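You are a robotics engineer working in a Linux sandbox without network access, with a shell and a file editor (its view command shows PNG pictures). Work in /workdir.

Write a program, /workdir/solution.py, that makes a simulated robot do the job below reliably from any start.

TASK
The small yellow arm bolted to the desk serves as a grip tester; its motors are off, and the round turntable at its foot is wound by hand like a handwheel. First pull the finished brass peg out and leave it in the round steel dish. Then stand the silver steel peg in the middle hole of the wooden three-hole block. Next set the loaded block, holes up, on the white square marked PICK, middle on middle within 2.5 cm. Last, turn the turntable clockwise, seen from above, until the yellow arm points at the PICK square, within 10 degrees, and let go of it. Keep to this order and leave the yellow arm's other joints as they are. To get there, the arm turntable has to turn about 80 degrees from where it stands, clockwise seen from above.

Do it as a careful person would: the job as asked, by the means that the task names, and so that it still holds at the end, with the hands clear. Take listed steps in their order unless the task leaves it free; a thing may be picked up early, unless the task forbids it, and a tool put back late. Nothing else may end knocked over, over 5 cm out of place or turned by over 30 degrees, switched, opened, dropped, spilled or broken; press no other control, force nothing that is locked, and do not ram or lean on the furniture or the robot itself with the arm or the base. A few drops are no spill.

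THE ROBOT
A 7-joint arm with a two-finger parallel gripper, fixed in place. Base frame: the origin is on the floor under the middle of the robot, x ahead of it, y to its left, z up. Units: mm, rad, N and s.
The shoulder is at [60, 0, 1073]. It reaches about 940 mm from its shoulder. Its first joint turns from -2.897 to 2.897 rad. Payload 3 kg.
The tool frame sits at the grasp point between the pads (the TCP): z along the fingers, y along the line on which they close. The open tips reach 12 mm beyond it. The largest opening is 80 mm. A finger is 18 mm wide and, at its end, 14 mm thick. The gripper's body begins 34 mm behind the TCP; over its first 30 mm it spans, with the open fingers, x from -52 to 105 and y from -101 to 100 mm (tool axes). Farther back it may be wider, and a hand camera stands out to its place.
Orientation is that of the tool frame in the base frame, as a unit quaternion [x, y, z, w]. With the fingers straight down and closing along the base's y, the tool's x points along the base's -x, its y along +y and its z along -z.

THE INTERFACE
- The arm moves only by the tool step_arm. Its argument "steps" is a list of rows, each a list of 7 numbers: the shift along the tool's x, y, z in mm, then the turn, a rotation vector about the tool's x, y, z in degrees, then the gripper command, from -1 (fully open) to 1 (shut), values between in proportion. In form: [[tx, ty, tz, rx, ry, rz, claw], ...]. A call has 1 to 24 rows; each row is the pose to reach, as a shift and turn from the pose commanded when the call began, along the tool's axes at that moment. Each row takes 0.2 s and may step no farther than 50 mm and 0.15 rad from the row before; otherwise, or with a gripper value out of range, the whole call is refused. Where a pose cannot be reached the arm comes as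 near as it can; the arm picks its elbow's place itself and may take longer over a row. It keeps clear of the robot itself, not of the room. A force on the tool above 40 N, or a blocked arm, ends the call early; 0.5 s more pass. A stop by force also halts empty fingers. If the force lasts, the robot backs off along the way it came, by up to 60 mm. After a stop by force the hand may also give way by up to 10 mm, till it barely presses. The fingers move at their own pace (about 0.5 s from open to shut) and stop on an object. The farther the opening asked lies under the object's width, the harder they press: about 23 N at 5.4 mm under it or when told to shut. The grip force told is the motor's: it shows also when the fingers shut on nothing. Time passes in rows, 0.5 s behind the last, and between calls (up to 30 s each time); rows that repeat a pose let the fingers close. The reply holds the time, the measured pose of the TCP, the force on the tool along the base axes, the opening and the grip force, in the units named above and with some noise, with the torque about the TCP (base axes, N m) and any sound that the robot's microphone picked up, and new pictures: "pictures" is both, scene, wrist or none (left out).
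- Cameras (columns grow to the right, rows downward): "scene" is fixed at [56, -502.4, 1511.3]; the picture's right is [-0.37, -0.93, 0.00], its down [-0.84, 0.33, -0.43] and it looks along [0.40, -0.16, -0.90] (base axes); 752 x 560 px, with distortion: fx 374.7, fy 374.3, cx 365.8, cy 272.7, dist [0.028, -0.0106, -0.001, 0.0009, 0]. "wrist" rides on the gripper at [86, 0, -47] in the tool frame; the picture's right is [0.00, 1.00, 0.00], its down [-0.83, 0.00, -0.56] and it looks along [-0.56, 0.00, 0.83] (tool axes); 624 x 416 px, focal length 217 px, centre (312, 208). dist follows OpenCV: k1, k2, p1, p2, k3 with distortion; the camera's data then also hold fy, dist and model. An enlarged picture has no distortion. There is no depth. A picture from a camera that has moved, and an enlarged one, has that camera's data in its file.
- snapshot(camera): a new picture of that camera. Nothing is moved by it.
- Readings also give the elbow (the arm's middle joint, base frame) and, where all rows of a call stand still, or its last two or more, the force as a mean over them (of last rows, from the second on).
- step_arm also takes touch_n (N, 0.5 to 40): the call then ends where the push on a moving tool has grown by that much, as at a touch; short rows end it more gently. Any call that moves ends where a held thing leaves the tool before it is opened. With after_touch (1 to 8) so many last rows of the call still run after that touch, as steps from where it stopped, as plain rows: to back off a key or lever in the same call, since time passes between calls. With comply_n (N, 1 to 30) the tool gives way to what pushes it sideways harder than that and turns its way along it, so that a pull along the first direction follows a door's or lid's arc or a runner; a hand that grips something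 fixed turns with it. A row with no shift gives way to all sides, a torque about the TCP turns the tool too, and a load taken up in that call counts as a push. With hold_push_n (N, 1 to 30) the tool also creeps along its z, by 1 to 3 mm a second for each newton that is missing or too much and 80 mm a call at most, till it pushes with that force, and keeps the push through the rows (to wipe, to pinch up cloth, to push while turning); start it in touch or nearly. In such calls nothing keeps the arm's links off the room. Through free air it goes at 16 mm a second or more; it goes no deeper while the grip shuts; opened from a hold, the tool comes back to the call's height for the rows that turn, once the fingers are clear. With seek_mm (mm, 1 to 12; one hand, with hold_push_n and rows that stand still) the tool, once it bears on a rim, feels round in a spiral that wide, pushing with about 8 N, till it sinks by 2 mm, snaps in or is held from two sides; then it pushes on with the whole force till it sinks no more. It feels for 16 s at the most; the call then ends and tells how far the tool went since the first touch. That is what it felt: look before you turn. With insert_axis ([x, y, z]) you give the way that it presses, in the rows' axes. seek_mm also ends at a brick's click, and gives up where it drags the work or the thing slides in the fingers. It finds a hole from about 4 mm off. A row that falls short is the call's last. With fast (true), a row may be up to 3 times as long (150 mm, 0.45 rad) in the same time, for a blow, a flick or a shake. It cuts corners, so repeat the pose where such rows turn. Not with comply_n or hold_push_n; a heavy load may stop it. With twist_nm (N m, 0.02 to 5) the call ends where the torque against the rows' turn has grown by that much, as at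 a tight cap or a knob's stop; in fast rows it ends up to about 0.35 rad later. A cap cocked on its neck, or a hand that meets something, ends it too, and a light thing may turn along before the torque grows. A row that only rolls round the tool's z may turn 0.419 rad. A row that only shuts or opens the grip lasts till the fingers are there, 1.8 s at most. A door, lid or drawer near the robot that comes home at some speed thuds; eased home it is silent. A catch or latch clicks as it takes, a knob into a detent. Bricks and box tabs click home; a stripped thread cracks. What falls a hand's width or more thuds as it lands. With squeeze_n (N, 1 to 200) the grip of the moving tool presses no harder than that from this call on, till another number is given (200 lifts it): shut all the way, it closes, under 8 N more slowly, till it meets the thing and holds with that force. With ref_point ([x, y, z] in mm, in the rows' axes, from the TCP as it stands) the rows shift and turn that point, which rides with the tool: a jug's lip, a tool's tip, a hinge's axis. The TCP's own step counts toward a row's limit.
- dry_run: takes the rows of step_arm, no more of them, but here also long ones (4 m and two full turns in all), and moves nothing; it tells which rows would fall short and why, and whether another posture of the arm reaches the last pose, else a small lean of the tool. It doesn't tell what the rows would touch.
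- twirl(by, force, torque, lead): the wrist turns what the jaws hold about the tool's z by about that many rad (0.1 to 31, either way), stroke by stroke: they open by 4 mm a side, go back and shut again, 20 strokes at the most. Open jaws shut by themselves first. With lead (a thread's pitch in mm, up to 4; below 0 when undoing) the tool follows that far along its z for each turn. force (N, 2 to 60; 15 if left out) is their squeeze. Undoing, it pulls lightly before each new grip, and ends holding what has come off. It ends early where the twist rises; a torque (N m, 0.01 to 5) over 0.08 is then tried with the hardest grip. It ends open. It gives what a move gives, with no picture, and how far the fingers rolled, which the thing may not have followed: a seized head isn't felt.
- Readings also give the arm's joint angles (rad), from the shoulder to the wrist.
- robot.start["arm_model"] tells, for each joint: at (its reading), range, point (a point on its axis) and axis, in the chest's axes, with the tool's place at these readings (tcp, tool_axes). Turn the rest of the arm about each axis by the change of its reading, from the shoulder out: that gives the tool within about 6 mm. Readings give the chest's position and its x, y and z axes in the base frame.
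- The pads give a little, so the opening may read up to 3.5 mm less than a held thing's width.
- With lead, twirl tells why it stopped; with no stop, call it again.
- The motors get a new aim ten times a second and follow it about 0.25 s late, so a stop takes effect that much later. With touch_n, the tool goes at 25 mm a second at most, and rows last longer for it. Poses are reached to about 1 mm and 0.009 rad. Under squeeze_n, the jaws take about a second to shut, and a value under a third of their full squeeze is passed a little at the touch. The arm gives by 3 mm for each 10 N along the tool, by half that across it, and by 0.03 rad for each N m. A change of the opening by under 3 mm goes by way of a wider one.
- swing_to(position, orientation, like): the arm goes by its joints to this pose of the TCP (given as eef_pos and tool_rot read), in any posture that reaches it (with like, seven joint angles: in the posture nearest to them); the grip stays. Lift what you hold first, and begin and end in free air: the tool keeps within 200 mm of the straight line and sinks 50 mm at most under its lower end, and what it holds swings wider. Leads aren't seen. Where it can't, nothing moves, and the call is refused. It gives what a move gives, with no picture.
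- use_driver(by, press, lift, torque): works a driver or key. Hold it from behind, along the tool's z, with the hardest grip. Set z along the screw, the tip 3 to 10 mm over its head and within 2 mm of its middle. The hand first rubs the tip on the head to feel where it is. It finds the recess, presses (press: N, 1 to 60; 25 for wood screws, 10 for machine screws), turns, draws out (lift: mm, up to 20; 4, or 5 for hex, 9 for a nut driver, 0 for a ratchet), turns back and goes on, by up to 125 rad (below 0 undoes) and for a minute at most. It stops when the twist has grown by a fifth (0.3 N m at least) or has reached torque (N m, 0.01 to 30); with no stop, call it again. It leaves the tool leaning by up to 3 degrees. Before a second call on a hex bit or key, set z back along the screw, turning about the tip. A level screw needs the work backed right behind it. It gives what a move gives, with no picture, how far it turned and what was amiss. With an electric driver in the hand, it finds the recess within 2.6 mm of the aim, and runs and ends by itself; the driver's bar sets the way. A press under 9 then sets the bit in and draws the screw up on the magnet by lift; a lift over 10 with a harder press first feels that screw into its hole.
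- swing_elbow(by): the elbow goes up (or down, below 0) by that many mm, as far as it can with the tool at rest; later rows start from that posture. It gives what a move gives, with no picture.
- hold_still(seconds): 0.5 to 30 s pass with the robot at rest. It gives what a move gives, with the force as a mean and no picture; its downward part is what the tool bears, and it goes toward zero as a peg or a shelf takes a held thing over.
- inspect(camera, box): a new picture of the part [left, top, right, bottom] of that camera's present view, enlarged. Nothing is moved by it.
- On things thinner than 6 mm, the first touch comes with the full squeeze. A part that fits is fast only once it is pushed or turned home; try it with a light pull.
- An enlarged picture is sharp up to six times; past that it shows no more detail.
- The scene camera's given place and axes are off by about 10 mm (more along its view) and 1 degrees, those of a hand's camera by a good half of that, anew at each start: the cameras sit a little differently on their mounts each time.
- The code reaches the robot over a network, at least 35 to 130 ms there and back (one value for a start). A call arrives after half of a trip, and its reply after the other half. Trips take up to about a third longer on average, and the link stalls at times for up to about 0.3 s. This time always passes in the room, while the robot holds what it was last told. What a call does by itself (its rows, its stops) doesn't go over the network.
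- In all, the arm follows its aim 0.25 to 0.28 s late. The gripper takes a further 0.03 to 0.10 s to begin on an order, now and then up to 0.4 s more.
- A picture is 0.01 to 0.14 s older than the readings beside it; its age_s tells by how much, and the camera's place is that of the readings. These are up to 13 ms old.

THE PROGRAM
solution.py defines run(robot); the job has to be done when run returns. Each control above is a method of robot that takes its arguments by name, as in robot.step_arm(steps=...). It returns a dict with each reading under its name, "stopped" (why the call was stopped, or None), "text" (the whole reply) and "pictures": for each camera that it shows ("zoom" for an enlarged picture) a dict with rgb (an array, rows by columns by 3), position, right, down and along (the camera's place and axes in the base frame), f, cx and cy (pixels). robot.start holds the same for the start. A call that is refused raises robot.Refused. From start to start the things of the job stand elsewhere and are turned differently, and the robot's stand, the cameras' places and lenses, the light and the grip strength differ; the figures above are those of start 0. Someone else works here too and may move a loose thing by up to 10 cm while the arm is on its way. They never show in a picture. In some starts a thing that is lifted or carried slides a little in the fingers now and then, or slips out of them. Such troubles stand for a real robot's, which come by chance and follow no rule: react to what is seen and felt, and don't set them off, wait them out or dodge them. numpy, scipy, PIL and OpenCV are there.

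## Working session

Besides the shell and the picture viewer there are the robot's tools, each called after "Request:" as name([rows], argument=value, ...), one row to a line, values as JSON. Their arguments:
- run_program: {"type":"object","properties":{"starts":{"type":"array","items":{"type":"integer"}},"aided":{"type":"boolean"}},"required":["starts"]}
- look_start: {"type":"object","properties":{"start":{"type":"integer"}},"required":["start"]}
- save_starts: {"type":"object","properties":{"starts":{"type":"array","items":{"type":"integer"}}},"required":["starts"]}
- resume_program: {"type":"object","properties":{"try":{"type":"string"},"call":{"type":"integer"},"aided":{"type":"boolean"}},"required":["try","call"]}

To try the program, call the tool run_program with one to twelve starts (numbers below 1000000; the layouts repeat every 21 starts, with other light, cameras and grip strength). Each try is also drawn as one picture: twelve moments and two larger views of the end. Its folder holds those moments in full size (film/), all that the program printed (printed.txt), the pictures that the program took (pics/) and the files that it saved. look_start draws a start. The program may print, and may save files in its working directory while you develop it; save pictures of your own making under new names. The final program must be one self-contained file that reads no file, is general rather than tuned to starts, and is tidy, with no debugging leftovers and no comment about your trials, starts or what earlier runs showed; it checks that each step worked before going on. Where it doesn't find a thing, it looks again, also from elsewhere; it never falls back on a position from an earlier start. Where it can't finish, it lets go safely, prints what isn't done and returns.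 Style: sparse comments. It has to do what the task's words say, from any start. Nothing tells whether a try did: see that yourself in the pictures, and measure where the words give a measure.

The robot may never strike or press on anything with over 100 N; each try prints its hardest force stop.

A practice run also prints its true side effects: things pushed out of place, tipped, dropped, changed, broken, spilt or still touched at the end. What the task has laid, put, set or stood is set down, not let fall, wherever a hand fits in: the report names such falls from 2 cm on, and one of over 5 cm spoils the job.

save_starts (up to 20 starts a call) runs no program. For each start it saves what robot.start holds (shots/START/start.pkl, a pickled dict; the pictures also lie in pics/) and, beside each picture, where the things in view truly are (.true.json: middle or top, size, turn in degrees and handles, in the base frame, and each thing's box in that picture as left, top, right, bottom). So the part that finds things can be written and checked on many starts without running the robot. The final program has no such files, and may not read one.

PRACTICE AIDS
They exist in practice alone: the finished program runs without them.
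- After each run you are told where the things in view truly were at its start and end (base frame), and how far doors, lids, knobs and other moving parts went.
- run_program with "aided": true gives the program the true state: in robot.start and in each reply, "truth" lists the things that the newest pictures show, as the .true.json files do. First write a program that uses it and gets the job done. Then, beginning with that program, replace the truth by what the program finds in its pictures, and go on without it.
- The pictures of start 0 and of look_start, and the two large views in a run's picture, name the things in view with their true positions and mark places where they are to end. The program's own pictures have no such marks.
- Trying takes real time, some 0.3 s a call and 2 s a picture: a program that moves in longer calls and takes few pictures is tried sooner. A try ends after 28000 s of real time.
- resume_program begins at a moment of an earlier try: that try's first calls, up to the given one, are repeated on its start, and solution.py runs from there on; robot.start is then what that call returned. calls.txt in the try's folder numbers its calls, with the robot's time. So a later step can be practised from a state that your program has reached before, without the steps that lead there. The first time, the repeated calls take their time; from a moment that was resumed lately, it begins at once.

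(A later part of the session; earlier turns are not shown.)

Request:
run_program(starts=[137,138,139,140,141,142,143,144,145,146])

```text
start 137: the program ran to its end; ended at 270 s after 197 calls; force stops 1, the hardest at 40 N; side effects: none; picture: runs/032_start137/film.png
truly, at the start (base frame, mm): brass peg middle [498.0, 71.0, 796.0], turned -90.0 degrees; steel parts dish middle [746.0, 248.0, 777.0], turned -29.0 degrees; steel peg middle [540.0, 310.0, 790.0], turned -90.0 degrees; peg hole b top [498.0, 21.0, 766.0], turned -90.0 degrees; peg block middle [498.0, 21.0, 773.0], turned -90.0 degrees; pick sticker top [670.0, 80.0, 760.0], turned -90.0 degrees; arm turntable middle [900.0, 80.0, 852.0], turned to 80.0 degrees (shut 0.0, open 90.0); test cube middle [555.0, -164.0, 772.0], turned -71.0 degrees; test cube middle [563.0, -236.0, 772.0], turned -57.0 degrees; test cube middle [563.0, -92.0, 772.0], turned -85.0 degrees; test cube middle [555.0, -20.0, 772.0], turned -99.0 degrees; cross screwdriver middle [575.0, -380.0, 775.0], turned -86.0 degrees; left gripper jaw middle [836.0, -128.0, 924.0], slid to 0.0 (shut 0.0, open 21.0); arm wrist link middle [862.0, -133.0, 963.0], turned to 90.0 degrees (shut 0.0, open 90.0); forearm link middle [872.0, -79.0, 998.0], turned to 55.0 degrees (shut 0.0, open 120.0)
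truly, at the end (base frame, mm): brass peg middle [749.0, 249.0, 778.0], turned -92.0 degrees; steel parts dish middle [746.0, 248.0, 777.0], turned -29.0 degrees; steel peg middle [670.0, 80.0, 796.0], turned -89.0 degrees; peg hole b top [671.0, 80.0, 766.0], turned -90.0 degrees; peg block middle [671.0, 80.0, 773.0], turned -90.0 degrees; pick sticker top [670.0, 80.0, 760.0], turned -90.0 degrees; arm turntable middle [900.0, 80.0, 852.0], turned to 1.6 degrees (shut 0.0, open 90.0); arm wrist link middle [684.0, 74.0, 962.0], turned to 90.0 degrees (shut 0.0, open 90.0); forearm link middle [738.0, 75.0, 997.0], turned to 55.3 degrees (shut 0.0, open 120.0); right gripper jaw middle [685.0, 47.0, 922.0], slid to 0.0 (shut 0.0, open 21.0); left gripper jaw middle [684.0, 101.0, 922.0], slid to 0.0 (shut 0.0, open 21.0); upper arm link middle [849.0, 78.0, 948.0], turned to 35.2 degrees (shut 0.0, open 85.0); test cube middle [563.0, -92.0, 772.0], turned -85.0 degrees; test cube middle [555.0, -20.0, 772.0], turned -99.0 degrees; test cube middle [555.0, -164.0, 772.0], turned -71.0 degrees; test cube middle [563.0, -236.0, 772.0], turned -57.0 degrees
truly, parts that move: arm turntable turns from 0 (shut) to 90 (open) degrees: 80 at the start, 1.6 to 80 on the way, 1.6 at the end; left gripper jaw slides from 0 (shut) to 21 (open) mm: 0 at the start, 0 to 0 on the way, 0 at the end; arm wrist link turns from 0 (shut) to 90 (open) degrees: 90 at the start, 90 to 90 on the way, 90 at the end; forearm link turns from 0 (shut) to 120 (open) degrees: 55 at the start, 55 to 55.3 on the way, 55.3 at the end; upper arm link turns from 0 (shut) to 85 (open) degrees: 35 at the start, 35 to 35.2 on the way, 35.2 at the end; emergency stop knob slides from 0 (shut) to 7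 (open) mm: 0 at the start, 0 to 0 on the way, 0 at the end; bench scale tare button slides from 0 (shut) to 2 (open) mm: -0 at the start, -0 to -0 on the way, -0 at the end; right gripper jaw slides from 0 (shut) to 21 (open) mm: 0 at the start, 0 to 0 on the way, 0 at the end
Looking again: the elbow would not clear the desk.
Done.

start 138: the program ran to its end; ended at 192 s after 167 calls; force stops 0; side effects: none; picture: runs/032_start138/film.png
truly, at the start (base frame, mm): brass peg middle [601.0, 309.0, 796.0], turned -90.0 degrees; steel parts dish middle [791.0, 374.0, 777.0], turned 163.0 degrees; steel peg middle [590.0, 360.0, 790.0], turned -90.0 degrees; peg hole b top [601.0, 259.0, 766.0], turned -90.0 degrees; peg block middle [601.0, 259.0, 773.0], turned -90.0 degrees; pick sticker top [720.0, 130.0, 760.0], turned -90.0 degrees; arm turntable middle [950.0, 130.0, 852.0], turned to 80.0 degrees (shut 0.0, open 90.0); test cube middle [605.0, 30.0, 772.0], turned -99.0 degrees; test cube middle [613.0, -42.0, 772.0], turned -85.0 degrees; test cube middle [605.0, -114.0, 772.0], turned -71.0 degrees; test cube middle [613.0, -186.0, 772.0], turned -57.0 degrees; emergency stop knob middle [690.0, 380.0, 836.0], slid to 0.0 (shut 0.0, open 7.0); left gripper jaw middle [886.0, -78.0, 924.0], slid to 0.0 (shut 0.0, open 21.0); forearm link middle [922.0, -29.0, 998.0], turned to 55.0 degrees (shut 0.0, open 120.0); upper arm link middle [941.0, 80.0, 948.0], turned to 35.0 degrees (shut 0.0, open 85.0); arm wrist link middle [912.0, -83.0, 963.0], turned to 90.0 degrees (shut 0.0, open 90.0)
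truly, at the end (base frame, mm): brass peg middle [799.0, 371.0, 778.0], turned 13.0 degrees; steel parts dish middle [791.0, 374.0, 777.0], turned 163.0 degrees; steel peg middle [719.0, 130.0, 796.0], turned -89.0 degrees; peg hole b top [720.0, 130.0, 766.0], turned -90.0 degrees; peg block middle [720.0, 130.0, 773.0], turned -90.0 degrees; pick sticker top [720.0, 130.0, 760.0], turned -90.0 degrees; arm turntable middle [950.0, 130.0, 852.0], turned to 2.2 degrees (shut 0.0, open 90.0); forearm link middle [788.0, 124.0, 997.0], turned to 55.3 degrees (shut 0.0, open 120.0); arm wrist link middle [734.0, 122.0, 962.0], turned to 90.0 degrees (shut 0.0, open 90.0); right gripper jaw middle [735.0, 95.0, 922.0], slid to 0.0 (shut 0.0, open 21.0); upper arm link middle [899.0, 128.0, 948.0], turned to 35.2 degrees (shut 0.0, open 85.0); left gripper jaw middle [733.0, 148.0, 922.0], slid to 0.0 (shut 0.0, open 21.0); test cube middle [605.0, 30.0, 772.0], turned -99.0 degrees; test cube middle [613.0, -42.0, 772.0], turned -85.0 degrees; test cube middle [605.0, -114.0, 772.0], turned -71.0 degrees; test cube middle [613.0, -186.0, 772.0], turned -57.0 degrees
truly, parts that move: arm turntable turns from 0 (shut) to 90 (open) degrees: 80 at the start, 2.2 to 80 on the way, 2.2 at the end; emergency stop knob slides from 0 (shut) to 7 (open) mm: 0 at the start, 0 to 0 on the way, 0 at the end; left gripper jaw slides from 0 (shut) to 21 (open) mm: 0 at the start, 0 to 0 on the way, 0 at the end; forearm link turns from 0 (shut) to 120 (open) degrees: 55 at the start, 55 to 55.3 on the way, 55.3 at the end; upper arm link turns from 0 (shut) to 85 (open) degrees: 35 at the start, 35 to 35.2 on the way, 35.2 at the end; arm wrist link turns from 0 (shut) to 90 (open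) degrees: 90 at the start, 90 to 90 on the way, 90 at the end; bench scale tare button slides from 0 (shut) to 2 (open) mm: -0 at the start, -0 to -0 on the way, -0 at the end; right gripper jaw slides from 0 (shut) to 21 (open) mm: 0 at the start, 0 to 0 on the way, 0 at the end
Done.

start 139: the program ran to its end; ended at 226 s after 173 calls; force stops 0; side effects: none; picture: runs/032_start139/film.png
truly, at the start (base frame, mm): brass peg middle [85.0, -408.0, 796.0], turned -180.0 degrees; steel parts dish middle [333.0, -745.0, 777.0], turned -70.0 degrees; steel peg middle [310.0, -540.0, 790.0], turned -180.0 degrees; peg hole b top [35.0, -408.0, 766.0], turned -180.0 degrees; peg block middle [35.0, -408.0, 773.0], turned -180.0 degrees; pick sticker top [80.0, -670.0, 760.0], turned -180.0 degrees; arm turntable middle [80.0, -900.0, 852.0], turned to 80.0 degrees (shut 0.0, open 90.0); test cube middle [-92.0, -563.0, 772.0], turned -175.0 degrees; test cube middle [-164.0, -555.0, 772.0], turned -161.0 degrees; test cube middle [-20.0, -555.0, 772.0], turned 171.0 degrees; test cube middle [-236.0, -563.0, 772.0], turned -147.0 degrees; cross screwdriver middle [-380.0, -575.0, 775.0], turned -176.0 degrees
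truly, at the end (base frame, mm): brass peg middle [332.0, -755.0, 778.0], turned -180.0 degrees; steel parts dish middle [333.0, -745.0, 777.0], turned -70.0 degrees; steel peg middle [80.0, -671.0, 796.0], turned 180.0 degrees; peg hole b top [80.0, -671.0, 766.0], turned 180.0 degrees; peg block middle [80.0, -671.0, 773.0], turned 180.0 degrees; pick sticker top [80.0, -670.0, 760.0], turned -180.0 degrees; arm turntable middle [80.0, -900.0, 852.0], turned to 2.4 degrees (shut 0.0, open 90.0); forearm link middle [73.0, -738.0, 997.0], turned to 55.3 degrees (shut 0.0, open 120.0); arm wrist link middle [71.0, -684.0, 962.0], turned to 90.0 degrees (shut 0.0, open 90.0); right gripper jaw middle [44.0, -685.0, 922.0], slid to 0.0 (shut 0.0, open 21.0); upper arm link middle [78.0, -849.0, 948.0], turned to 35.2 degrees (shut 0.0, open 85.0); left gripper jaw middle [98.0, -683.0, 922.0], slid to 0.0 (shut 0.0, open 21.0); test cube middle [-92.0, -563.0, 772.0], turned -175.0 degrees; test cube middle [-20.0, -555.0, 772.0], turned 171.0 degrees; test cube middle [-164.0, -555.0, 772.0], turned -161.0 degrees; test cube middle [-236.0, -563.0, 772.0], turned -147.0 degrees
truly, parts that move: arm turntable turns from 0 (shut) to 90 (open) degrees: 80 at the start, 2.4 to 80 on the way, 2.4 at the end; forearm link turns from 0 (shut) to 120 (open) degrees: 55 at the start, 55 to 55.3 on the way, 55.3 at the end; emergency stop knob slides from 0 (shut) to 7 (open) mm: 0 at the start, 0 to 0 on the way, 0 at the end; upper arm link turns from 0 (shut) to 85 (open) degrees: 35 at the start, 35 to 35.2 on the way, 35.2 at the end; left gripper jaw slides from 0 (shut) to 21 (open) mm: 0 at the start, 0 to 0 on the way, 0 at the end; arm wrist link turns from 0 (shut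) to 90 (open) degrees: 90 at the start, 90 to 90 on the way, 90 at the end; bench scale tare button slides from 0 (shut) to 2 (open) mm: -0 at the start, -0 to -0 on the way, -0 at the end; right gripper jaw slides from 0 (shut) to 21 (open) mm: 0 at the start, 0 to 0 on the way, 0 at the end
Done.

start 140: the program ran to its end; ended at 225 s after 175 calls; force stops 0; side effects: none; picture: runs/032_start140/film.png
truly, at the start (base frame, mm): brass peg middle [621.0, 192.0, 796.0], turned -90.0 degrees; steel parts dish middle [809.0, 274.0, 777.0], turned 177.0 degrees; steel peg middle [590.0, 310.0, 790.0], turned -90.0 degrees; peg hole b top [621.0, 142.0, 766.0], turned -90.0 degrees; peg block middle [621.0, 142.0, 773.0], turned -90.0 degrees; pick sticker top [720.0, 80.0, 760.0], turned -90.0 degrees; arm turntable middle [950.0, 80.0, 852.0], turned to 80.0 degrees (shut 0.0, open 90.0); emergency stop knob middle [690.0, 330.0, 836.0], slid to 0.0 (shut 0.0, open 7.0); test cube middle [605.0, -20.0, 772.0], turned -99.0 degrees
truly, at the end (base frame, mm): brass peg middle [818.0, 275.0, 778.0], turned -75.0 degrees; steel parts dish middle [809.0, 274.0, 777.0], turned 177.0 degrees; steel peg middle [721.0, 81.0, 796.0], turned -89.0 degrees; peg hole b top [720.0, 81.0, 766.0], turned -90.0 degrees; peg block middle [720.0, 81.0, 773.0], turned -90.0 degrees; pick sticker top [720.0, 80.0, 760.0], turned -90.0 degrees; arm turntable middle [950.0, 80.0, 852.0], turned to 2.8 degrees (shut 0.0, open 90.0); forearm link middle [788.0, 72.0, 997.0], turned to 55.3 degrees (shut 0.0, open 120.0); arm wrist link middle [734.0, 69.0, 962.0], turned to 90.0 degrees (shut 0.0, open 90.0); right gripper jaw middle [736.0,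 42.0, 922.0], slid to 0.0 (shut 0.0, open 21.0); upper arm link middle [899.0, 77.0, 948.0], turned to 35.2 degrees (shut 0.0, open 85.0); left gripper jaw middle [733.0, 96.0, 922.0], slid to 0.0 (shut 0.0, open 21.0); test cube middle [613.0, -92.0, 772.0], turned -85.0 degrees; test cube middle [605.0, -20.0, 772.0], turned -99.0 degrees; test cube middle [605.0, -164.0, 772.0], turned -71.0 degrees; test cube middle [613.0, -236.0, 772.0], turned -57.0 degrees
truly, parts that move: arm turntable turns from 0 (shut) to 90 (open) degrees: 80 at the start, 2.8 to 80 on the way, 2.8 at the end; emergency stop knob slides from 0 (shut) to 7 (open) mm: 0 at the start, 0 to 0 on the way, 0 at the end; forearm link turns from 0 (shut) to 120 (open) degrees: 55 at the start, 55 to 55.3 on the way, 55.3 at the end; upper arm link turns from 0 (shut) to 85 (open) degrees: 35 at the start, 35 to 35.2 on the way, 35.2 at the end; left gripper jaw slides from 0 (shut) to 21 (open) mm: 0 at the start, 0 to 0 on the way, 0 at the end; arm wrist link turns from 0 (shut) to 90 (open) degrees: 90 at the start, 90 to 90 on the way, 90 at the end; bench scale tare button slides from 0 (shut) to 2 (open) mm: -0 at the start, -0 to -0 on the way, -0 at the end; right gripper jaw slides from 0 (shut) to 21 (open) mm: 0 at the start, 0 to 0 on the way, 0 at the end
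Done.

start 141: the program ran to its end; ended at 233 s after 182 calls; force stops 0; side effects: none; picture: runs/032_start141/film.png
truly, at the start (base frame, mm): brass peg middle [401.0, 247.0, 796.0], turned -90.0 degrees; steel parts dish middle [808.0, 325.0, 777.0], turned -90.0 degrees; steel peg middle [590.0, 310.0, 790.0], turned -90.0 degrees; peg hole b top [401.0, 197.0, 766.0], turned -90.0 degrees; peg block middle [401.0, 197.0, 773.0], turned -90.0 degrees; pick sticker top [720.0, 80.0, 760.0], turned -90.0 degrees; arm turntable middle [950.0, 80.0, 852.0], turned to 80.0 degrees (shut 0.0, open 90.0); emergency stop knob middle [690.0, 330.0, 836.0], slid to 0.0 (shut 0.0, open 7.0)
truly, at the end (base frame, mm): brass peg middle [816.0, 325.0, 778.0], turned -90.0 degrees; steel parts dish middle [808.0, 325.0, 777.0], turned -90.0 degrees; steel peg middle [721.0, 81.0, 796.0], turned -90.0 degrees; peg hole b top [721.0, 81.0, 766.0], turned -90.0 degrees; peg block middle [721.0, 81.0, 773.0], turned -90.0 degrees; pick sticker top [720.0, 80.0, 760.0], turned -90.0 degrees; arm turntable middle [950.0, 80.0, 852.0], turned to 1.3 degrees (shut 0.0, open 90.0); forearm link middle [788.0, 76.0, 997.0], turned to 55.3 degrees (shut 0.0, open 120.0); arm wrist link middle [734.0, 75.0, 962.0], turned to 90.0 degrees (shut 0.0, open 90.0); right gripper jaw middle [735.0, 48.0, 922.0], slid to 0.0 (shut 0.0, open 21.0); upper arm link middle [899.0, 79.0, 948.0], turned to 35.2 degrees (shut 0.0, open 85.0); left gripper jaw middle [734.0, 102.0, 922.0], slid to 0.0 (shut 0.0, open 21.0); test cube middle [613.0, -92.0, 772.0], turned -85.0 degrees; test cube middle [605.0, -20.0, 772.0], turned -99.0 degrees; test cube middle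 [605.0, -164.0, 772.0], turned -71.0 degrees; test cube middle [613.0, -236.0, 772.0], turned -57.0 degrees
truly, parts that move: arm turntable turns from 0 (shut) to 90 (open) degrees: 80 at the start, 1.3 to 80 on the way, 1.3 at the end; emergency stop knob slides from 0 (shut) to 7 (open) mm: 0 at the start, 0 to 0 on the way, 0 at the end; forearm link turns from 0 (shut) to 120 (open) degrees: 55 at the start, 55 to 55.3 on the way, 55.3 at the end; upper arm link turns from 0 (shut) to 85 (open) degrees: 35 at the start, 35 to 35.2 on the way, 35.2 at the end; left gripper jaw slides from 0 (shut) to 21 (open) mm: 0 at the start, 0 to 0 on the way, 0 at the end; arm wrist link turns from 0 (shut) to 90 (open) degrees: 90 at the start, 90 to 90 on the way, 90 at the end; bench scale tare button slides from 0 (shut) to 2 (open) mm: -0 at the start, -0 to -0 on the way, -0 at the end; right gripper jaw slides from 0 (shut) to 21 (open) mm: 0 at the start, 0 to 0 on the way, 0 at the end
Done.

start 142: the program ran to its end; ended at 215 s after 183 calls; force stops 0; side effects: none; picture: runs/032_start142/film.png
truly, at the start (base frame, mm): brass peg middle [317.0, -380.0, 796.0], turned -135.0 degrees; steel parts dish middle [714.0, -407.0, 777.0], turned -29.0 degrees; steel peg middle [601.0, -233.0, 790.0], turned -135.0 degrees; peg hole b top [281.0, -416.0, 766.0], turned -135.0 degrees; peg block middle [281.0, -416.0, 773.0], turned -135.0 degrees; pick sticker top [530.0, -488.0, 760.0], turned -135.0 degrees; arm turntable middle [693.0, -651.0, 852.0], turned to 80.0 degrees (shut 0.0, open 90.0); test cube middle [378.0, -477.0, 772.0], turned -144.0 degrees; test cube middle [333.0, -534.0, 772.0], turned -130.0 degrees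; test cube middle [276.0, -579.0, 772.0], turned -116.0 degrees; emergency stop knob middle [686.0, -290.0, 836.0], slid to 0.0 (shut 0.0, open 7.0); test cube middle [231.0, -636.0, 772.0], turned -102.0 degrees
truly, at the end (base frame, mm): brass peg middle [720.0, -398.0, 778.0], turned -101.0 degrees; steel parts dish middle [714.0, -407.0, 777.0], turned -29.0 degrees; steel peg middle [531.0, -487.0, 796.0], turned -135.0 degrees; peg hole b top [531.0, -488.0, 766.0], turned -135.0 degrees; peg block middle [531.0, -488.0, 773.0], turned -135.0 degrees; pick sticker top [530.0, -488.0, 760.0], turned -135.0 degrees; arm turntable middle [693.0, -651.0, 852.0], turned to 1.8 degrees (shut 0.0, open 90.0); forearm link middle [575.0, -540.0, 997.0], turned to 55.3 degrees (shut 0.0, open 120.0); arm wrist link middle [535.0, -502.0, 962.0], turned to 90.0 degrees (shut 0.0, open 90.0); right gripper jaw middle [517.0, -522.0, 922.0], slid to 0.0 (shut 0.0, open 21.0); upper arm link middle [656.0, -616.0, 948.0], turned to 35.2 degrees (shut 0.0, open 85.0); left gripper jaw middle [554.0, -483.0, 922.0], slid to 0.0 (shut 0.0, open 21.0); test cube middle [333.0, -534.0, 772.0], turned -130.0 degrees; test cube middle [378.0, -477.0, 772.0], turned -144.0 degrees; test cube middle [276.0, -579.0, 772.0], turned -116.0 degrees; test cube middle [231.0, -636.0, 772.0], turned -102.0 degrees
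truly, parts that move: arm turntable turns from 0 (shut) to 90 (open) degrees: 80 at the start, 1.8 to 80 on the way, 1.8 at the end; emergency stop knob slides from 0 (shut) to 7 (open) mm: 0 at the start, 0 to 0 on the way, 0 at the end; forearm link turns from 0 (shut) to 120 (open) degrees: 55 at the start, 55 to 55.3 on the way, 55.3 at the end; upper arm link turns from 0 (shut) to 85 (open) degrees: 35 at the start, 35 to 35.2 on the way, 35.2 at the end; left gripper jaw slides from 0 (shut) to 21 (open) mm: 0 at the start, 0 to 0 on the way, 0 at the end; arm wrist link turns from 0 (shut) to 90 (open) degrees: 90 at the start, 90 to 90 on the way, 90 at the end; bench scale tare button slides from 0 (shut) to 2 (open) mm: -0 at the start, -0 to -0 on the way, -0 at the end; right gripper jaw slides from 0 (shut) to 21 (open) mm: 0 at the start, 0 to 0 on the way, 0 at the end
Done.

start 143: the program ran to its end; ended at 206 s after 168 calls; force stops 0; side effects: none; picture: runs/032_start143/film.png
truly, at the start (base frame, mm): brass peg middle [404.0, 382.0, 796.0], turned -90.0 degrees; steel parts dish middle [789.0, 309.0, 777.0], turned 135.0 degrees; steel peg middle [590.0, 360.0, 790.0], turned -90.0 degrees; peg hole b top [404.0, 332.0, 766.0], turned -90.0 degrees; peg block middle [404.0, 332.0, 773.0], turned -90.0 degrees; pick sticker top [720.0, 130.0, 760.0], turned -90.0 degrees; arm turntable middle [950.0, 130.0, 852.0], turned to 80.0 degrees (shut 0.0, open 90.0); test cube middle [605.0, 30.0, 772.0], turned -99.0 degrees; emergency stop knob middle [690.0, 380.0, 836.0], slid to 0.0 (shut 0.0, open 7.0); test cube middle [613.0, -42.0, 772.0], turned -85.0 degrees; test cube middle [605.0, -114.0, 772.0],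 turned -71.0 degrees; upper arm link middle [941.0, 80.0, 948.0], turned to 35.0 degrees (shut 0.0, open 85.0)
truly, at the end (base frame, mm): brass peg middle [786.0, 313.0, 778.0], turned -165.0 degrees; steel parts dish middle [789.0, 309.0, 777.0], turned 135.0 degrees; steel peg middle [719.0, 131.0, 796.0], turned -90.0 degrees; peg hole b top [719.0, 130.0, 766.0], turned -91.0 degrees; peg block middle [719.0, 130.0, 773.0], turned -91.0 degrees; pick sticker top [720.0, 130.0, 760.0], turned -90.0 degrees; arm turntable middle [950.0, 130.0, 852.0], turned to 2.9 degrees (shut 0.0, open 90.0); forearm link middle [788.0, 122.0, 997.0], turned to 55.3 degrees (shut 0.0, open 120.0); arm wrist link middle [734.0, 119.0, 962.0], turned to 90.0 degrees (shut 0.0, open 90.0); right gripper jaw middle [736.0, 92.0, 922.0], slid to 0.0 (shut 0.0, open 21.0); upper arm link middle [899.0, 127.0, 948.0], turned to 35.2 degrees (shut 0.0, open 85.0); left gripper jaw middle [733.0, 146.0, 922.0], slid to 0.0 (shut 0.0, open 21.0); test cube middle [605.0, 30.0, 772.0], turned -99.0 degrees; test cube middle [613.0, -42.0, 772.0], turned -85.0 degrees; test cube middle [605.0, -114.0, 772.0], turned -71.0 degrees; test cube middle [613.0, -186.0, 772.0], turned -57.0 degrees
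truly, parts that move: arm turntable turns from 0 (shut) to 90 (open) degrees: 80 at the start, 2.9 to 80 on the way, 2.9 at the end; emergency stop knob slides from 0 (shut) to 7 (open) mm: 0 at the start, 0 to 0 on the way, 0 at the end; upper arm link turns from 0 (shut) to 85 (open) degrees: 35 at the start, 35 to 35.2 on the way, 35.2 at the end; forearm link turns from 0 (shut) to 120 (open) degrees: 55 at the start, 55 to 55.3 on the way, 55.3 at the end; left gripper jaw slides from 0 (shut) to 21 (open) mm: 0 at the start, 0 to 0 on the way, 0 at the end; arm wrist link turns from 0 (shut) to 90 (open) degrees: 90 at the start, 90 to 90 on the way, 90 at the end; right gripper jaw slides from 0 (shut) to 21 (open) mm: 0 at the start, 0 to 0 on the way, 0 at the end; bench scale tare button slides from 0 (shut) to 2 (open) mm: -0 at the start, -0 to -0 on the way, -0 at the end
Done.

start 144: the program ran to its end; ended at 224 s after 173 calls; force stops 0; side effects: none; picture: runs/032_start144/film.png
truly, at the start (base frame, mm): brass peg middle [523.0, 176.0, 796.0], turned -90.0 degrees; steel parts dish middle [745.0, 261.0, 777.0], turned 84.0 degrees; steel peg middle [540.0, 310.0, 790.0], turned -90.0 degrees; peg hole b top [523.0, 126.0, 766.0], turned -90.0 degrees; peg block middle [523.0, 126.0, 773.0], turned -90.0 degrees; pick sticker top [670.0, 80.0, 760.0], turned -90.0 degrees; arm turntable middle [900.0, 80.0, 852.0], turned to 80.0 degrees (shut 0.0, open 90.0); emergency stop knob middle [640.0, 330.0, 836.0], slid to 0.0 (shut 0.0, open 7.0)
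truly, at the end (base frame, mm): brass peg middle [754.0, 260.0, 778.0], turned -90.0 degrees; steel parts dish middle [745.0, 261.0, 777.0], turned 84.0 degrees; steel peg middle [671.0, 81.0, 796.0], turned -90.0 degrees; peg hole b top [671.0, 81.0, 766.0], turned -90.0 degrees; peg block middle [671.0, 81.0, 773.0], turned -90.0 degrees; pick sticker top [670.0, 80.0, 760.0], turned -90.0 degrees; arm turntable middle [900.0, 80.0, 852.0], turned to 1.8 degrees (shut 0.0, open 90.0); forearm link middle [738.0, 75.0, 997.0], turned to 55.3 degrees (shut 0.0, open 120.0); arm wrist link middle [684.0, 73.0, 962.0], turned to 90.0 degrees (shut 0.0, open 90.0); right gripper jaw middle [685.0, 46.0, 922.0], slid to 0.0 (shut 0.0, open 21.0); upper arm link middle [849.0, 78.0, 948.0], turned to 35.2 degrees (shut 0.0, open 85.0); left gripper jaw middle [683.0, 100.0, 922.0], slid to 0.0 (shut 0.0, open 21.0); test cube middle [563.0, -92.0, 772.0], turned -85.0 degrees; test cube middle [555.0, -20.0, 772.0], turned -99.0 degrees; test cube middle [555.0, -164.0, 772.0], turned -71.0 degrees; test cube middle [563.0, -236.0, 772.0], turned -57.0 degrees
truly, parts that move: arm turntable turns from 0 (shut) to 90 (open) degrees: 80 at the start, 1.8 to 80 on the way, 1.8 at the end; emergency stop knob slides from 0 (shut) to 7 (open) mm: 0 at the start, 0 to 0 on the way, 0 at the end; forearm link turns from 0 (shut) to 120 (open) degrees: 55 at the start, 55 to 55.3 on the way, 55.3 at the end; upper arm link turns from 0 (shut) to 85 (open) degrees: 35 at the start, 35 to 35.2 on the way, 35.2 at the end; left gripper jaw slides from 0 (shut) to 21 (open) mm: 0 at the start, 0 to 0 on the way, 0 at the end; arm wrist link turns from 0 (shut) to 90 (open) degrees: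 90 at the start, 90 to 90 on the way, 90 at the end; bench scale tare button slides from 0 (shut) to 2 (open) mm: -0 at the start, -0 to -0 on the way, -0 at the end; right gripper jaw slides from 0 (shut) to 21 (open) mm: 0 at the start, 0 to 0 on the way, 0 at the end
Done.

start 145: the program ran to its end; ended at 216 s after 174 calls; force stops 0; side effects: none; picture: runs/032_start145/film.png
truly, at the start (base frame, mm): brass peg middle [369.0, 73.0, 796.0], turned -90.0 degrees; steel parts dish middle [745.0, 227.0, 777.0], turned 70.0 degrees; steel peg middle [540.0, 260.0, 790.0], turned -90.0 degrees; peg hole b top [369.0, 23.0, 766.0], turned -90.0 degrees; peg block middle [369.0, 23.0, 773.0], turned -90.0 degrees; pick sticker top [670.0, 30.0, 760.0], turned -90.0 degrees; arm turntable middle [900.0, 30.0, 852.0], turned to 80.0 degrees (shut 0.0, open 90.0); emergency stop knob middle [640.0, 280.0, 836.0], slid to 0.0 (shut 0.0, open 7.0); test cube middle [555.0, -70.0, 772.0], turned -99.0 degrees; test cube middle [563.0, -142.0, 772.0], turned -85.0 degrees; test cube middle [555.0, -214.0, 772.0], turned -71.0 degrees; upper arm link middle [891.0, -20.0, 948.0], turned to 35.0 degrees (shut 0.0, open 85.0)
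truly, at the end (base frame, mm): brass peg middle [751.0, 225.0, 778.0], turned -90.0 degrees; steel parts dish middle [745.0, 227.0, 777.0], turned 70.0 degrees; steel peg middle [670.0, 32.0, 796.0], turned -91.0 degrees; peg hole b top [671.0, 31.0, 766.0], turned -90.0 degrees; peg block middle [671.0, 31.0, 773.0], turned -90.0 degrees; pick sticker top [670.0, 30.0, 760.0], turned -90.0 degrees; arm turntable middle [900.0, 30.0, 852.0], turned to 3.2 degrees (shut 0.0, open 90.0); forearm link middle [738.0, 21.0, 997.0], turned to 55.3 degrees (shut 0.0, open 120.0); arm wrist link middle [684.0, 18.0, 962.0], turned to 90.0 degrees (shut 0.0, open 90.0); right gripper jaw middle [686.0, -9.0, 922.0], slid to 0.0 (shut 0.0, open 21.0); upper arm link middle [849.0, 27.0, 948.0], turned to 35.2 degrees (shut 0.0, open 85.0); left gripper jaw middle [683.0, 45.0, 922.0], slid to 0.0 (shut 0.0, open 21.0); test cube middle [563.0, -142.0, 772.0], turned -85.0 degrees; test cube middle [555.0, -70.0, 772.0], turned -99.0 degrees; test cube middle [555.0, -214.0, 772.0], turned -71.0 degrees; test cube middle [563.0, -286.0, 772.0], turned -57.0 degrees
truly, parts that move: arm turntable turns from 0 (shut) to 90 (open) degrees: 80 at the start, 3.2 to 80 on the way, 3.2 at the end; emergency stop knob slides from 0 (shut) to 7 (open) mm: 0 at the start, 0 to 0 on the way, 0 at the end; upper arm link turns from 0 (shut) to 85 (open) degrees: 35 at the start, 35 to 35.2 on the way, 35.2 at the end; forearm link turns from 0 (shut) to 120 (open) degrees: 55 at the start, 55 to 55.3 on the way, 55.3 at the end; left gripper jaw slides from 0 (shut) to 21 (open) mm: 0 at the start, 0 to 0 on the way, 0 at the end; arm wrist link turns from 0 (shut) to 90 (open) degrees: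 90 at the start, 90 to 90 on the way, 90 at the end; bench scale tare button slides from 0 (shut) to 2 (open) mm: -0 at the start, -0 to -0 on the way, -0 at the end; right gripper jaw slides from 0 (shut) to 21 (open) mm: 0 at the start, 0 to 0 on the way, 0 at the end
Done.

start 146: the program ran to its end; ended at 199 s after 171 calls; force stops 0; side effects: none; picture: runs/032_start146/film.png
truly, at the start (base frame, mm): brass peg middle [606.0, 305.0, 796.0], turned -90.0 degrees; steel parts dish middle [812.0, 318.0, 777.0], turned 89.0 degrees; steel peg middle [590.0, 360.0, 790.0], turned -90.0 degrees; peg hole b top [606.0, 255.0, 766.0], turned -90.0 degrees; peg block middle [606.0, 255.0, 773.0], turned -90.0 degrees; pick sticker top [720.0, 130.0, 760.0], turned -90.0 degrees; arm turntable middle [950.0, 130.0, 852.0], turned to 80.0 degrees (shut 0.0, open 90.0); emergency stop knob middle [690.0, 380.0, 836.0], slid to 0.0 (shut 0.0, open 7.0)
truly, at the end (base frame, mm): brass peg middle [818.0, 313.0, 778.0], turned -54.0 degrees; steel parts dish middle [812.0, 318.0, 777.0], turned 90.0 degrees; steel peg middle [720.0, 130.0, 796.0], turned -89.0 degrees; peg hole b top [720.0, 130.0, 766.0], turned -90.0 degrees; peg block middle [720.0, 130.0, 773.0], turned -90.0 degrees; pick sticker top [720.0, 130.0, 760.0], turned -90.0 degrees; arm turntable middle [950.0, 130.0, 852.0], turned to 2.3 degrees (shut 0.0, open 90.0); forearm link middle [788.0, 123.0, 997.0], turned to 55.3 degrees (shut 0.0, open 120.0); arm wrist link middle [734.0, 121.0, 962.0], turned to 90.0 degrees (shut 0.0, open 90.0); right gripper jaw middle [735.0, 95.0, 922.0], slid to 0.0 (shut 0.0, open 21.0); upper arm link middle [899.0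, 128.0, 948.0], turned to 35.2 degrees (shut 0.0, open 85.0); left gripper jaw middle [733.0, 148.0, 922.0], slid to 0.0 (shut 0.0, open 21.0); test cube middle [605.0, 30.0, 772.0], turned -99.0 degrees; test cube middle [613.0, -42.0, 772.0], turned -85.0 degrees; test cube middle [605.0, -114.0, 772.0], turned -71.0 degrees; test cube middle [613.0, -186.0, 772.0], turned -57.0 degrees
truly, parts that move: arm turntable turns from 0 (shut) to 90 (open) degrees: 80 at the start, 2.3 to 80 on the way, 2.3 at the end; emergency stop knob slides from 0 (shut) to 7 (open) mm: 0 at the start, 0 to 0 on the way, 0 at the end; forearm link turns from 0 (shut) to 120 (open) degrees: 55 at the start, 55 to 55.3 on the way, 55.3 at the end; upper arm link turns from 0 (shut) to 85 (open) degrees: 35 at the start, 35 to 35.2 on the way, 35.2 at the end; left gripper jaw slides from 0 (shut) to 21 (open) mm: 0 at the start, 0 to 0 on the way, 0 at the end; arm wrist link turns from 0 (shut) to 90 (open) degrees: 90 at the start, 90 to 90 on the way, 90 at the end; bench scale tare button slides from 0 (shut) to 2 (open) mm: -0 at the start, -0 to -0 on the way, -0 at the end; right gripper jaw slides from 0 (shut) to 21 (open) mm: 0 at the start, 0 to 0 on the way, 0 at the end
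Done.
```

View /workdir/runs/032_start137/film.png

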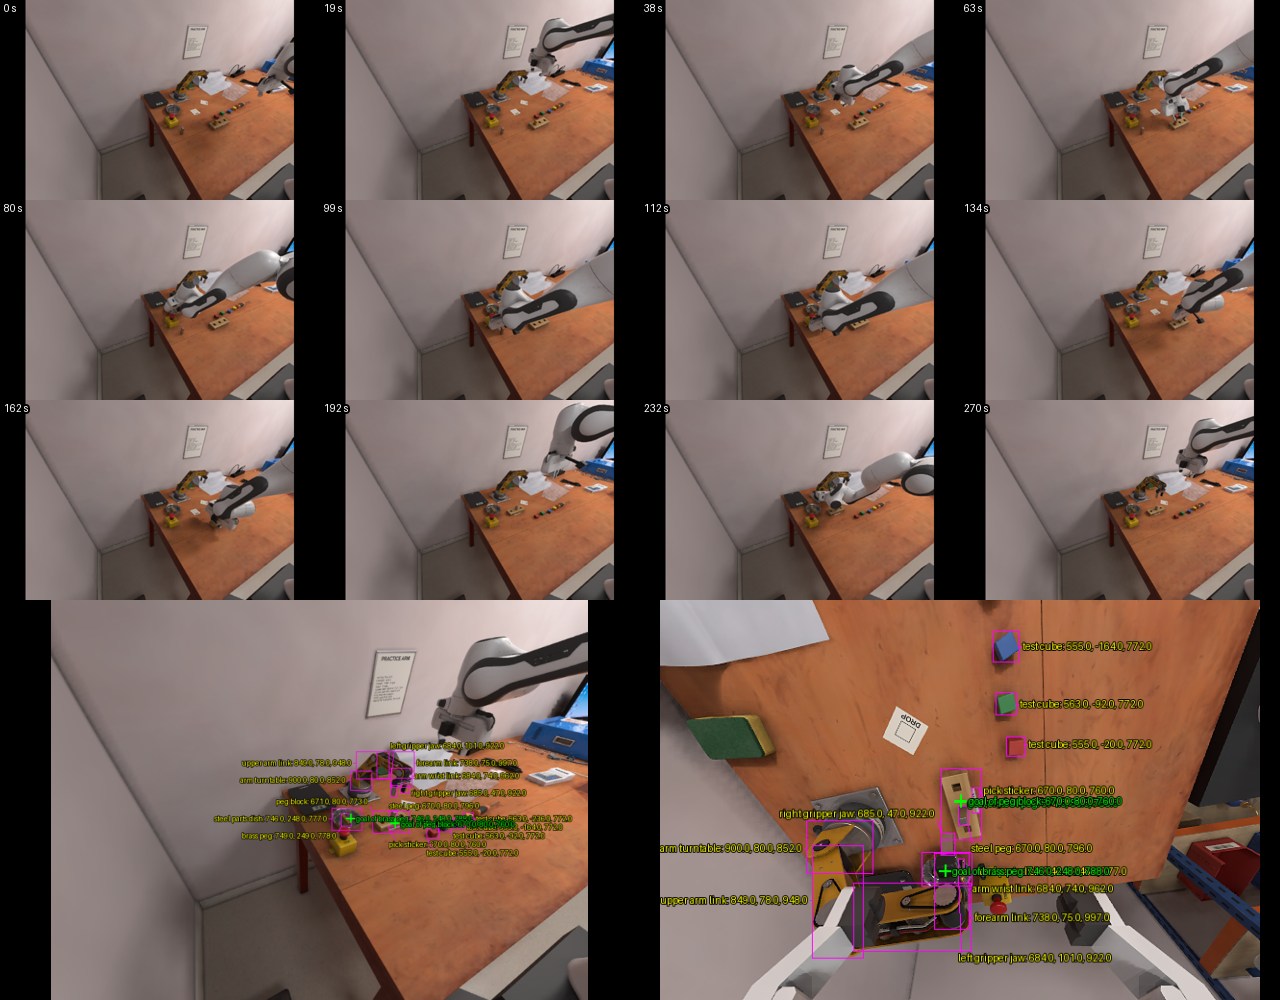

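```bash
cd /workdir && python3 - <<'E'
L=[l.split() for l in open('runs/032_start137/calls.txt')]
t=0
for l in L:
    print('%s:%s(%.1f)'%(l[0],l[3][:4],float(l[1])-t),end=' '); t=float(l[1])
E
ls runs/032_start137/film; ls runs/032_start137/pics | grep png | tr '\n' ' '
```

```text
1:swin(2.4) 2:step(0.8) 3:step(0.9) 4:snap(0.1) 5:insp(0.5) 6:step(2.8) 7:step(0.9) 8:step(0.8) 9:snap(0.2) 10:insp(0.1) 11:step(3.1) 12:step(0.8) 13:snap(0.2) 14:insp(0.1) 15:step(5.0) 16:step(1.2) 17:step(0.9) 18:snap(0.1) 19:insp(0.2) 20:dry_(5.8) 21:step(4.7) 22:step(0.9) 23:insp(0.1) 24:dry_(0.5) 25:step(3.4) 26:step(0.9) 27:insp(0.1) 28:dry_(0.5) 29:step(3.5) 30:step(0.9) 31:insp(0.1) 32:dry_(5.5) 33:step(2.1) 34:step(0.8) 35:snap(0.2) 36:insp(0.2) 37:dry_(0.8) 38:step(4.9) 39:step(2.4) 40:step(0.9) 41:snap(0.1) 42:insp(0.2) 43:step(2.2) 44:step(0.8) 45:step(2.1) 46:step(1.6) 47:step(1.8) 48:step(0.9) 49:insp(0.1) 50:dry_(1.4) 51:step(3.2) 52:step(0.8) 53:insp(0.2) 54:snap(0.8) 55:insp(0.2) 56:step(1.7) 57:step(2.0) 58:step(1.8) 59:step(1.5) 60:dry_(0.4) 61:step(4.2) 62:step(0.9) 63:snap(0.1) 64:insp(0.2) 65:dry_(0.5) 66:step(2.4) 67:step(0.8) 68:snap(0.2) 69:insp(0.2) 70:dry_(0.9) 71:step(4.3) 72:step(0.9) 73:snap(0.1) 74:insp(0.2) 75:step(1.2) 76:step(2.1) 77:step(1.6) 78:step(1.3) 79:step(0.8) 80:insp(0.2) 81:dry_(5.1) 82:step(3.2) 83:step(0.8) 84:insp(0.1) 85:snap(1.0) 86:insp(0.2) 87:step(1.4) 88:step(0.8) 89:insp(0.2) 90:step(6.8) 91:step(1.6) 92:step(0.9) 93:step(0.8) 94:insp(0.2) 95:step(1.8) 96:step(0.9) 97:step(0.8) 98:step(2.7) 99:step(2.1) 100:step(1.7) 101:step(1.6) 102:dry_(0.3) 103:step(1.8) 104:step(0.8) 105:snap(0.1) 106:insp(0.2) 107:dry_(0.7) 108:step(1.5) 109:step(0.8) 110:snap(0.1) 111:insp(0.2) 112:dry_(0.6) 113:step(4.4) 114:step(0.8) 115:snap(0.2) 116:insp(0.2)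 117:step(1.2) 118:step(0.9) 119:step(0.8) 120:step(1.9) 121:step(0.9) 122:step(1.3) 123:step(0.8) 124:insp(0.2) 125:dry_(0.7) 126:step(3.7) 127:step(0.8) 128:insp(0.1) 129:snap(0.2) 130:step(1.1) 131:step(2.1) 132:step(1.4) 133:step(2.1) 134:dry_(0.3) 135:step(1.8) 136:step(0.8) 137:snap(0.1) 138:insp(0.3) 139:insp(0.3) 140:step(2.8) 141:step(2.0) 142:step(2.2) 143:step(4.7) 144:step(1.6) 145:swin(2.5) 146:step(1.7) 147:step(0.8) 148:dry_(0.2) 149:step(1.7) 150:step(0.8) 151:snap(0.1) 152:dry_(0.2) 153:step(3.3) 154:step(0.8) 155:snap(0.1) 156:dry_(0.2) 157:step(4.7) 158:step(1.6) 159:step(0.9) 160:snap(0.1) 161:step(7.6) 162:step(2.0) 163:step(1.8) 164:step(2.1) 165:step(1.4) 166:step(1.1) 167:step(1.2) 168:step(1.5) 169:step(1.8) 170:step(1.3) 171:step(1.2) 172:step(1.2) 173:step(1.3) 174:step(1.2) 175:step(1.3) 176:step(1.0) 177:step(1.3) 178:step(1.2) 179:step(1.3) 180:step(0.8) 181:step(2.1) 182:step(1.5) 183:step(2.8) 184:dry_(0.2) 185:step(4.7) 186:step(1.6) 187:step(0.9) 188:snap(0.1) 189:dry_(0.2) 190:step(2.9) 191:step(0.8) 192:snap(0.1) 193:dry_(0.3) 194:step(4.6) 195:step(1.3) 196:step(0.8) 197:snap(0.2) 00_0s.png
01_19s.png
02_38s.png
03_63s.png
04_80s.png
05_99s.png
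06_112s.png
07_134s.png
08_162s.png
09_192s.png
10_232s.png
11_270s.png
000_scene.png 000_wrist.png 004_wrist.png 005_zoom.png 010_wrist.png 011_zoom.png 015_wrist.png 016_zoom.png 021_wrist.png 022_zoom.png 028_zoom.png 032_zoom.png 037_zoom.png 042_wrist.png 043_zoom.png 049_wrist.png 050_zoom.png 059_zoom.png 064_zoom.png 065_wrist.png 066_zoom.png 076_wrist.png 077_zoom.png 081_wrist.png 083_zoom.png 088_wrist.png 089_zoom.png 096_zoom.png 101_zoom.png 102_wrist.png 103_zoom.png 107_zoom.png 113_zoom.png 126_wrist.png 127_zoom.png 131_wrist.png 132_zoom.png 137_wrist.png 138_zoom.png 147_zoom.png 151_zoom.png 152_wrist.png 161_wrist.png 162_zoom.png 163_zoom.png 177_wrist.png 182_wrist.png 187_wrist.png 219_wrist.png 223_wrist.png 228_wrist.png 
```

```bash
cd /workdir && cat > solution.py <<'E'
def run(robot):
    print(robot.start["text"])
E
```

```text
(no output)
```

Request:
resume_program(try="runs/032_start137", call=121)

```text
start 137: the program ran to its end; ended at 160 s after 0 calls; force stops 0; side effects: peg block is still touched; picture: runs/033_start137/film.png
truly, at the start (base frame, mm): brass peg middle [498.0, 71.0, 796.0], turned -90.0 degrees; steel parts dish middle [746.0, 248.0, 777.0], turned -29.0 degrees; steel peg middle [540.0, 310.0, 790.0], turned -90.0 degrees; peg hole b top [498.0, 21.0, 766.0], turned -90.0 degrees; peg block middle [498.0, 21.0, 773.0], turned -90.0 degrees; pick sticker top [670.0, 80.0, 760.0], turned -90.0 degrees; arm turntable middle [900.0, 80.0, 852.0], turned to 80.0 degrees (shut 0.0, open 90.0); test cube middle [555.0, -164.0, 772.0], turned -71.0 degrees; test cube middle [563.0, -236.0, 772.0], turned -57.0 degrees; test cube middle [563.0, -92.0, 772.0], turned -85.0 degrees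; test cube middle [555.0, -20.0, 772.0], turned -99.0 degrees; cross screwdriver middle [575.0, -380.0, 775.0], turned -86.0 degrees; left gripper jaw middle [836.0, -128.0, 924.0], slid to 0.0 (shut 0.0, open 21.0); arm wrist link middle [862.0, -133.0, 963.0], turned to 90.0 degrees (shut 0.0, open 90.0); forearm link middle [872.0, -79.0, 998.0], turned to 55.0 degrees (shut 0.0, open 120.0)
truly, at the end (base frame, mm): brass peg middle [756.0, 247.0, 778.0], turned -90.0 degrees; steel parts dish middle [746.0, 248.0, 777.0], turned -29.0 degrees; steel peg middle [497.0, 22.0, 796.0], turned -89.0 degrees; peg hole b top [497.0, 21.0, 766.0], turned -90.0 degrees; peg block middle [497.0, 21.0, 773.0], turned -90.0 degrees; pick sticker top [670.0, 80.0, 760.0], turned -90.0 degrees; arm turntable middle [900.0, 80.0, 852.0], turned to 80.0 degrees (shut 0.0, open 90.0); test cube middle [555.0, -20.0, 772.0], turned -99.0 degrees; emergency stop knob middle [640.0, 330.0, 836.0], slid to 0.0 (shut 0.0, open 7.0); left gripper jaw middle [836.0, -128.0, 924.0], slid to 0.0 (shut 0.0, open 21.0); upper arm link middle [891.0, 30.0, 948.0], turned to 35.0 degrees (shut 0.0, open 85.0); cross screwdriver middle [575.0, -380.0, 775.0], turned -86.0 degrees
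truly, parts that move: arm turntable turns from 0 (shut) to 90 (open) degrees: 80 at the start, 80 to 80 on the way, 80 at the end; left gripper jaw slides from 0 (shut) to 21 (open) mm: 0 at the start, 0 to 0 on the way, 0 at the end; arm wrist link turns from 0 (shut) to 90 (open) degrees: 90 at the start, 90 to 90 on the way, 90 at the end; forearm link turns from 0 (shut) to 120 (open) degrees: 55 at the start, 55 to 55 on the way, 55 at the end; upper arm link turns from 0 (shut) to 85 (open) degrees: 35 at the start, 35 to 35 on the way, 35 at the end; emergency stop knob slides from 0 (shut) to 7 (open) mm: 0 at the start, 0 to 0 on the way, 0 at the end; bench scale tare button slides from 0 (shut) to 2 (open) mm: -0 at the start, -0 to -0 on the way, -0 at the end; right gripper jaw slides from 0 (shut) to 21 (open) mm: 0 at the start, 0 to 0 on the way, 0 at the end
clock: 159.6
eef_pos: [497.1, 63.4, 778.3]
tool_rot: [0.709, -0.705, -0.001, -0.001]
contact_force: [0.9, 0.0, 0.3]
mean force: [0.09, -0.31, 0.21]
ft_torque: [0.1, 0.0, 0.04]
grip_width: 49.9
gripper_force: 34.7
joint angles: [0.852, 0.45, -0.571, 2.508, 0.78, 0.342, -1.998]
elbow: [226.0, 121.5, 1327.1]
joints allow a turn about the tool's z of: [4.363, -2.967]
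chest position: [0.1, 0.1, 1072.9]
chest axes: [[1.0, 0.0, 0.0], [0.0, 1.0, 0.0], [0.0, 0.0, 1.0]]
```

```bash
cd /workdir && cp /tmp/final_v2.py solution.py && grep -H "STOPPED" runs/01[2-9]*/log.jsonl runs/02*/log.jsonl | cut -c1-220 | grep -v "left the tool" | tail -20; python3 - <<'E'
import glob,json,numpy as np
rows=[]
for f in sorted(glob.glob('runs/01[2-9]_*/log.jsonl')+glob.glob('runs/02*/log.jsonl')):
    T={int(l.split()[0]):float(l.split()[1]) for l in open(f[:-9]+'calls.txt')}
    w=80
    for l in open(f):
        r=json.loads(l)
        if r[0]!='step_arm': continue
        o=r[3]
        if r[2]['steps'][6]==1 and np.abs(r[2]['steps'][:6]).max()<1e-3 and w-o['grip_width']>4 and r[1] in T:
            rows.append((T[r[1]]-T[r[1]-1],f[5:-10],r[1],w,o['grip_width'],o['stopped'],o['contact_force']))
        if o.get('stopped') and 'as much as was asked' not in o['stopped'] and 'left the tool' not in o['stopped']: print(f[5:-10],r[1],r[2],o['stopped'][:120])
        w=o['grip_width']
rows.sort(key=lambda r:r[0]); print(len(rows))
for r in rows[:6]: print(r)
E
```

```text
runs/013_start34/log.jsonl:["note", "[164] STOPPED stopped in row 9: the arm was blocked (forearm on something outside); the commanded pose is now the measured one [-0.4, -0.7, 0.2]"]
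runs/013_start34/log.jsonl:["note", "[202] STOPPED stopped in row 4: the arm was blocked; the commanded pose is now the measured one [0.1, 0.0, 0.9]"]
runs/015_start9/log.jsonl:["note", "[330] STOPPED stopped in row 3: the arm was blocked; the commanded pose is now the measured one [-0.1, 0.5, -0.2]"]
runs/016_start7/log.jsonl:["note", "[378] STOPPED stopped in row 1: the force on the tool passed its limit at 40 N (the readings are from after the stop); the commanded pose is now the measured one [1.0, -0.3, 0.8]"]
013_start34 164 {'steps': [156.00888429683167, -34.7335817386935, 161.30946274577462, 10.752910827513656, 58.70981800825044, -9.912904736020169, 1.0]} stopped in row 9: the arm was blocked (forearm on something outside); the commanded pose is now the measured one
013_start34 184 {'steps': [-5.6325730249588215, 0.4118507569309406, 33.807070931609935, -2.326922760293049e-16, -1.2510327001322432e-14, 3.4974735923716647e-16, 1.0], 'touch_n': 5} stopped in row 5: the arm was blocked (forearm on something outside); the commanded pose is now the measured one
013_start34 201 {'steps': [-2.0744145830966456, -1.1836089065304616, 34.370367990845736, 1.1119818035945714e-15, 2.9099307281287885e-17, -1.3369224791955297e-15, 1.0], 'touch_n': 5} stopped in row 7: the arm was blocked (forearm on something outside); the commanded pose is now the measured one
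013_start34 202 {'steps': [-7.034567520628693, -0.13797209080996517, -31.28903280725613, 0.07901570452803942, -0.6739112608140545, 0.0090751640126224, 1.0]} stopped in row 4: the arm was blocked; the commanded pose is now the measured one
013_start37 171 {'steps': [-7.248781199443696, 2.944753108113895, 34.20755459569225, 6.276888397835487e-15, 3.109758218176799e-15, -7.96165882716945e-15, 1.0], 'touch_n': 5} stopped in row 5: the arm was blocked (forearm on something outside); the commanded pose is now the measured one
015_start9 329 {'steps': [-3.2688619122187923, -2.529858656048885, 35.40719249627114, -3.000187829494609e-15, -1.64536661328616e-14, 3.015507207977499e-14, 1.0], 'touch_n': 5} stopped in row 8: the arm was blocked (forearm on something outside); the commanded pose is now the measured one
015_start9 330 {'steps': [-8.7792187501991, 0.32176197538342494, -26.294465313213095, 0.17409720026084108, -0.5700305418984838, -0.3305385300703883, 1.0]} stopped in row 3: the arm was blocked; the commanded pose is now the measured one
015_start9 380 {'steps': [-4.181186192678861, -1.680161936688313, 34.23419783610381, 1.841525431919342e-15, -2.3614176714261576e-15, -3.130968141730209e-14, 1.0], 'touch_n': 5} stopped in row 7: the arm was blocked (forearm on something outside); the commanded pose is now the measured one
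016_start7 378 {'steps': [0.0, 0.0, 0.0, 0.0, 0.0, 0.0, 1.0]} stopped in row 1: the force on the tool passed its limit at 40 N (the readings are from after the stop); the commanded p
229
(0.8000000000000114, '016_start7', 378, 71.8, 49.7, 'stopped in row 1: the force on the tool passed its limit at 40 N (the readings are from after the stop); the commanded pose is now the measured one', [1.0, -0.3, 0.8])
(1.1999999999999886, '019_start66', 121, 50.5, 0.1, 'stopped in row 1: the held thing left the tool; the commanded pose is now the measured one', [0.3, 0.4, -0.2])
(1.5, '012_start4', 227, 32.3, 14.1, None, [-0.3, -1.0, 0.5])
(1.5, '012_start5', 43, 31.8, 13.6, None, [-0.7, 0.0, 0.2])
(1.5, '012_start8', 85, 32.6, 13.8, None, [0.1, -0.8, 0.5])
(1.5, '012_start8', 129, 71.8, 49.9, None, [0.4, -0.7, -0.1])
```

```bash
cd /workdir && cat > solution.py <<'E'
import numpy as np
def run(robot):
    rng=np.random.default_rng(0); y=0; a=0
    res={'plain':[], 'slow':[]}
    for k in range(240):
        mode=('plain','slow')[k%2]
        ny=np.clip(y+rng.normal()*1.0,-3,3); na=np.clip(a+rng.normal()*.6,-2,2)
        robot.step_arm(steps=[[0,0,0,0,0,0,-.8]]*2+[[0,float(ny-y),0,0,0,float(na-a),-.8]],squeeze_n=200); y,a=ny,na
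        t=robot.hold_still(seconds=.5)['clock']
        o=robot.step_arm(steps=[[0,0,0,0,0,0,1]]*4,**({'squeeze_n':60} if mode=='slow' else {}))
        res[mode].append((bool(o['stopped']),o['clock']-t,o['grip_width'],o['gripper_force']))
        if o['stopped']: print(k,mode,o['stopped'][:70],o['contact_force'],o['grip_width'])
    for m,r in res.items():
        r=np.array(r); print(m,'stops',r[:,0].sum(),'of',len(r),'time, width, force',r[:,1:].mean(0).round(2),r[:,1:].min(0),r[:,1:].max(0))
E
```

```text
(no output)
```

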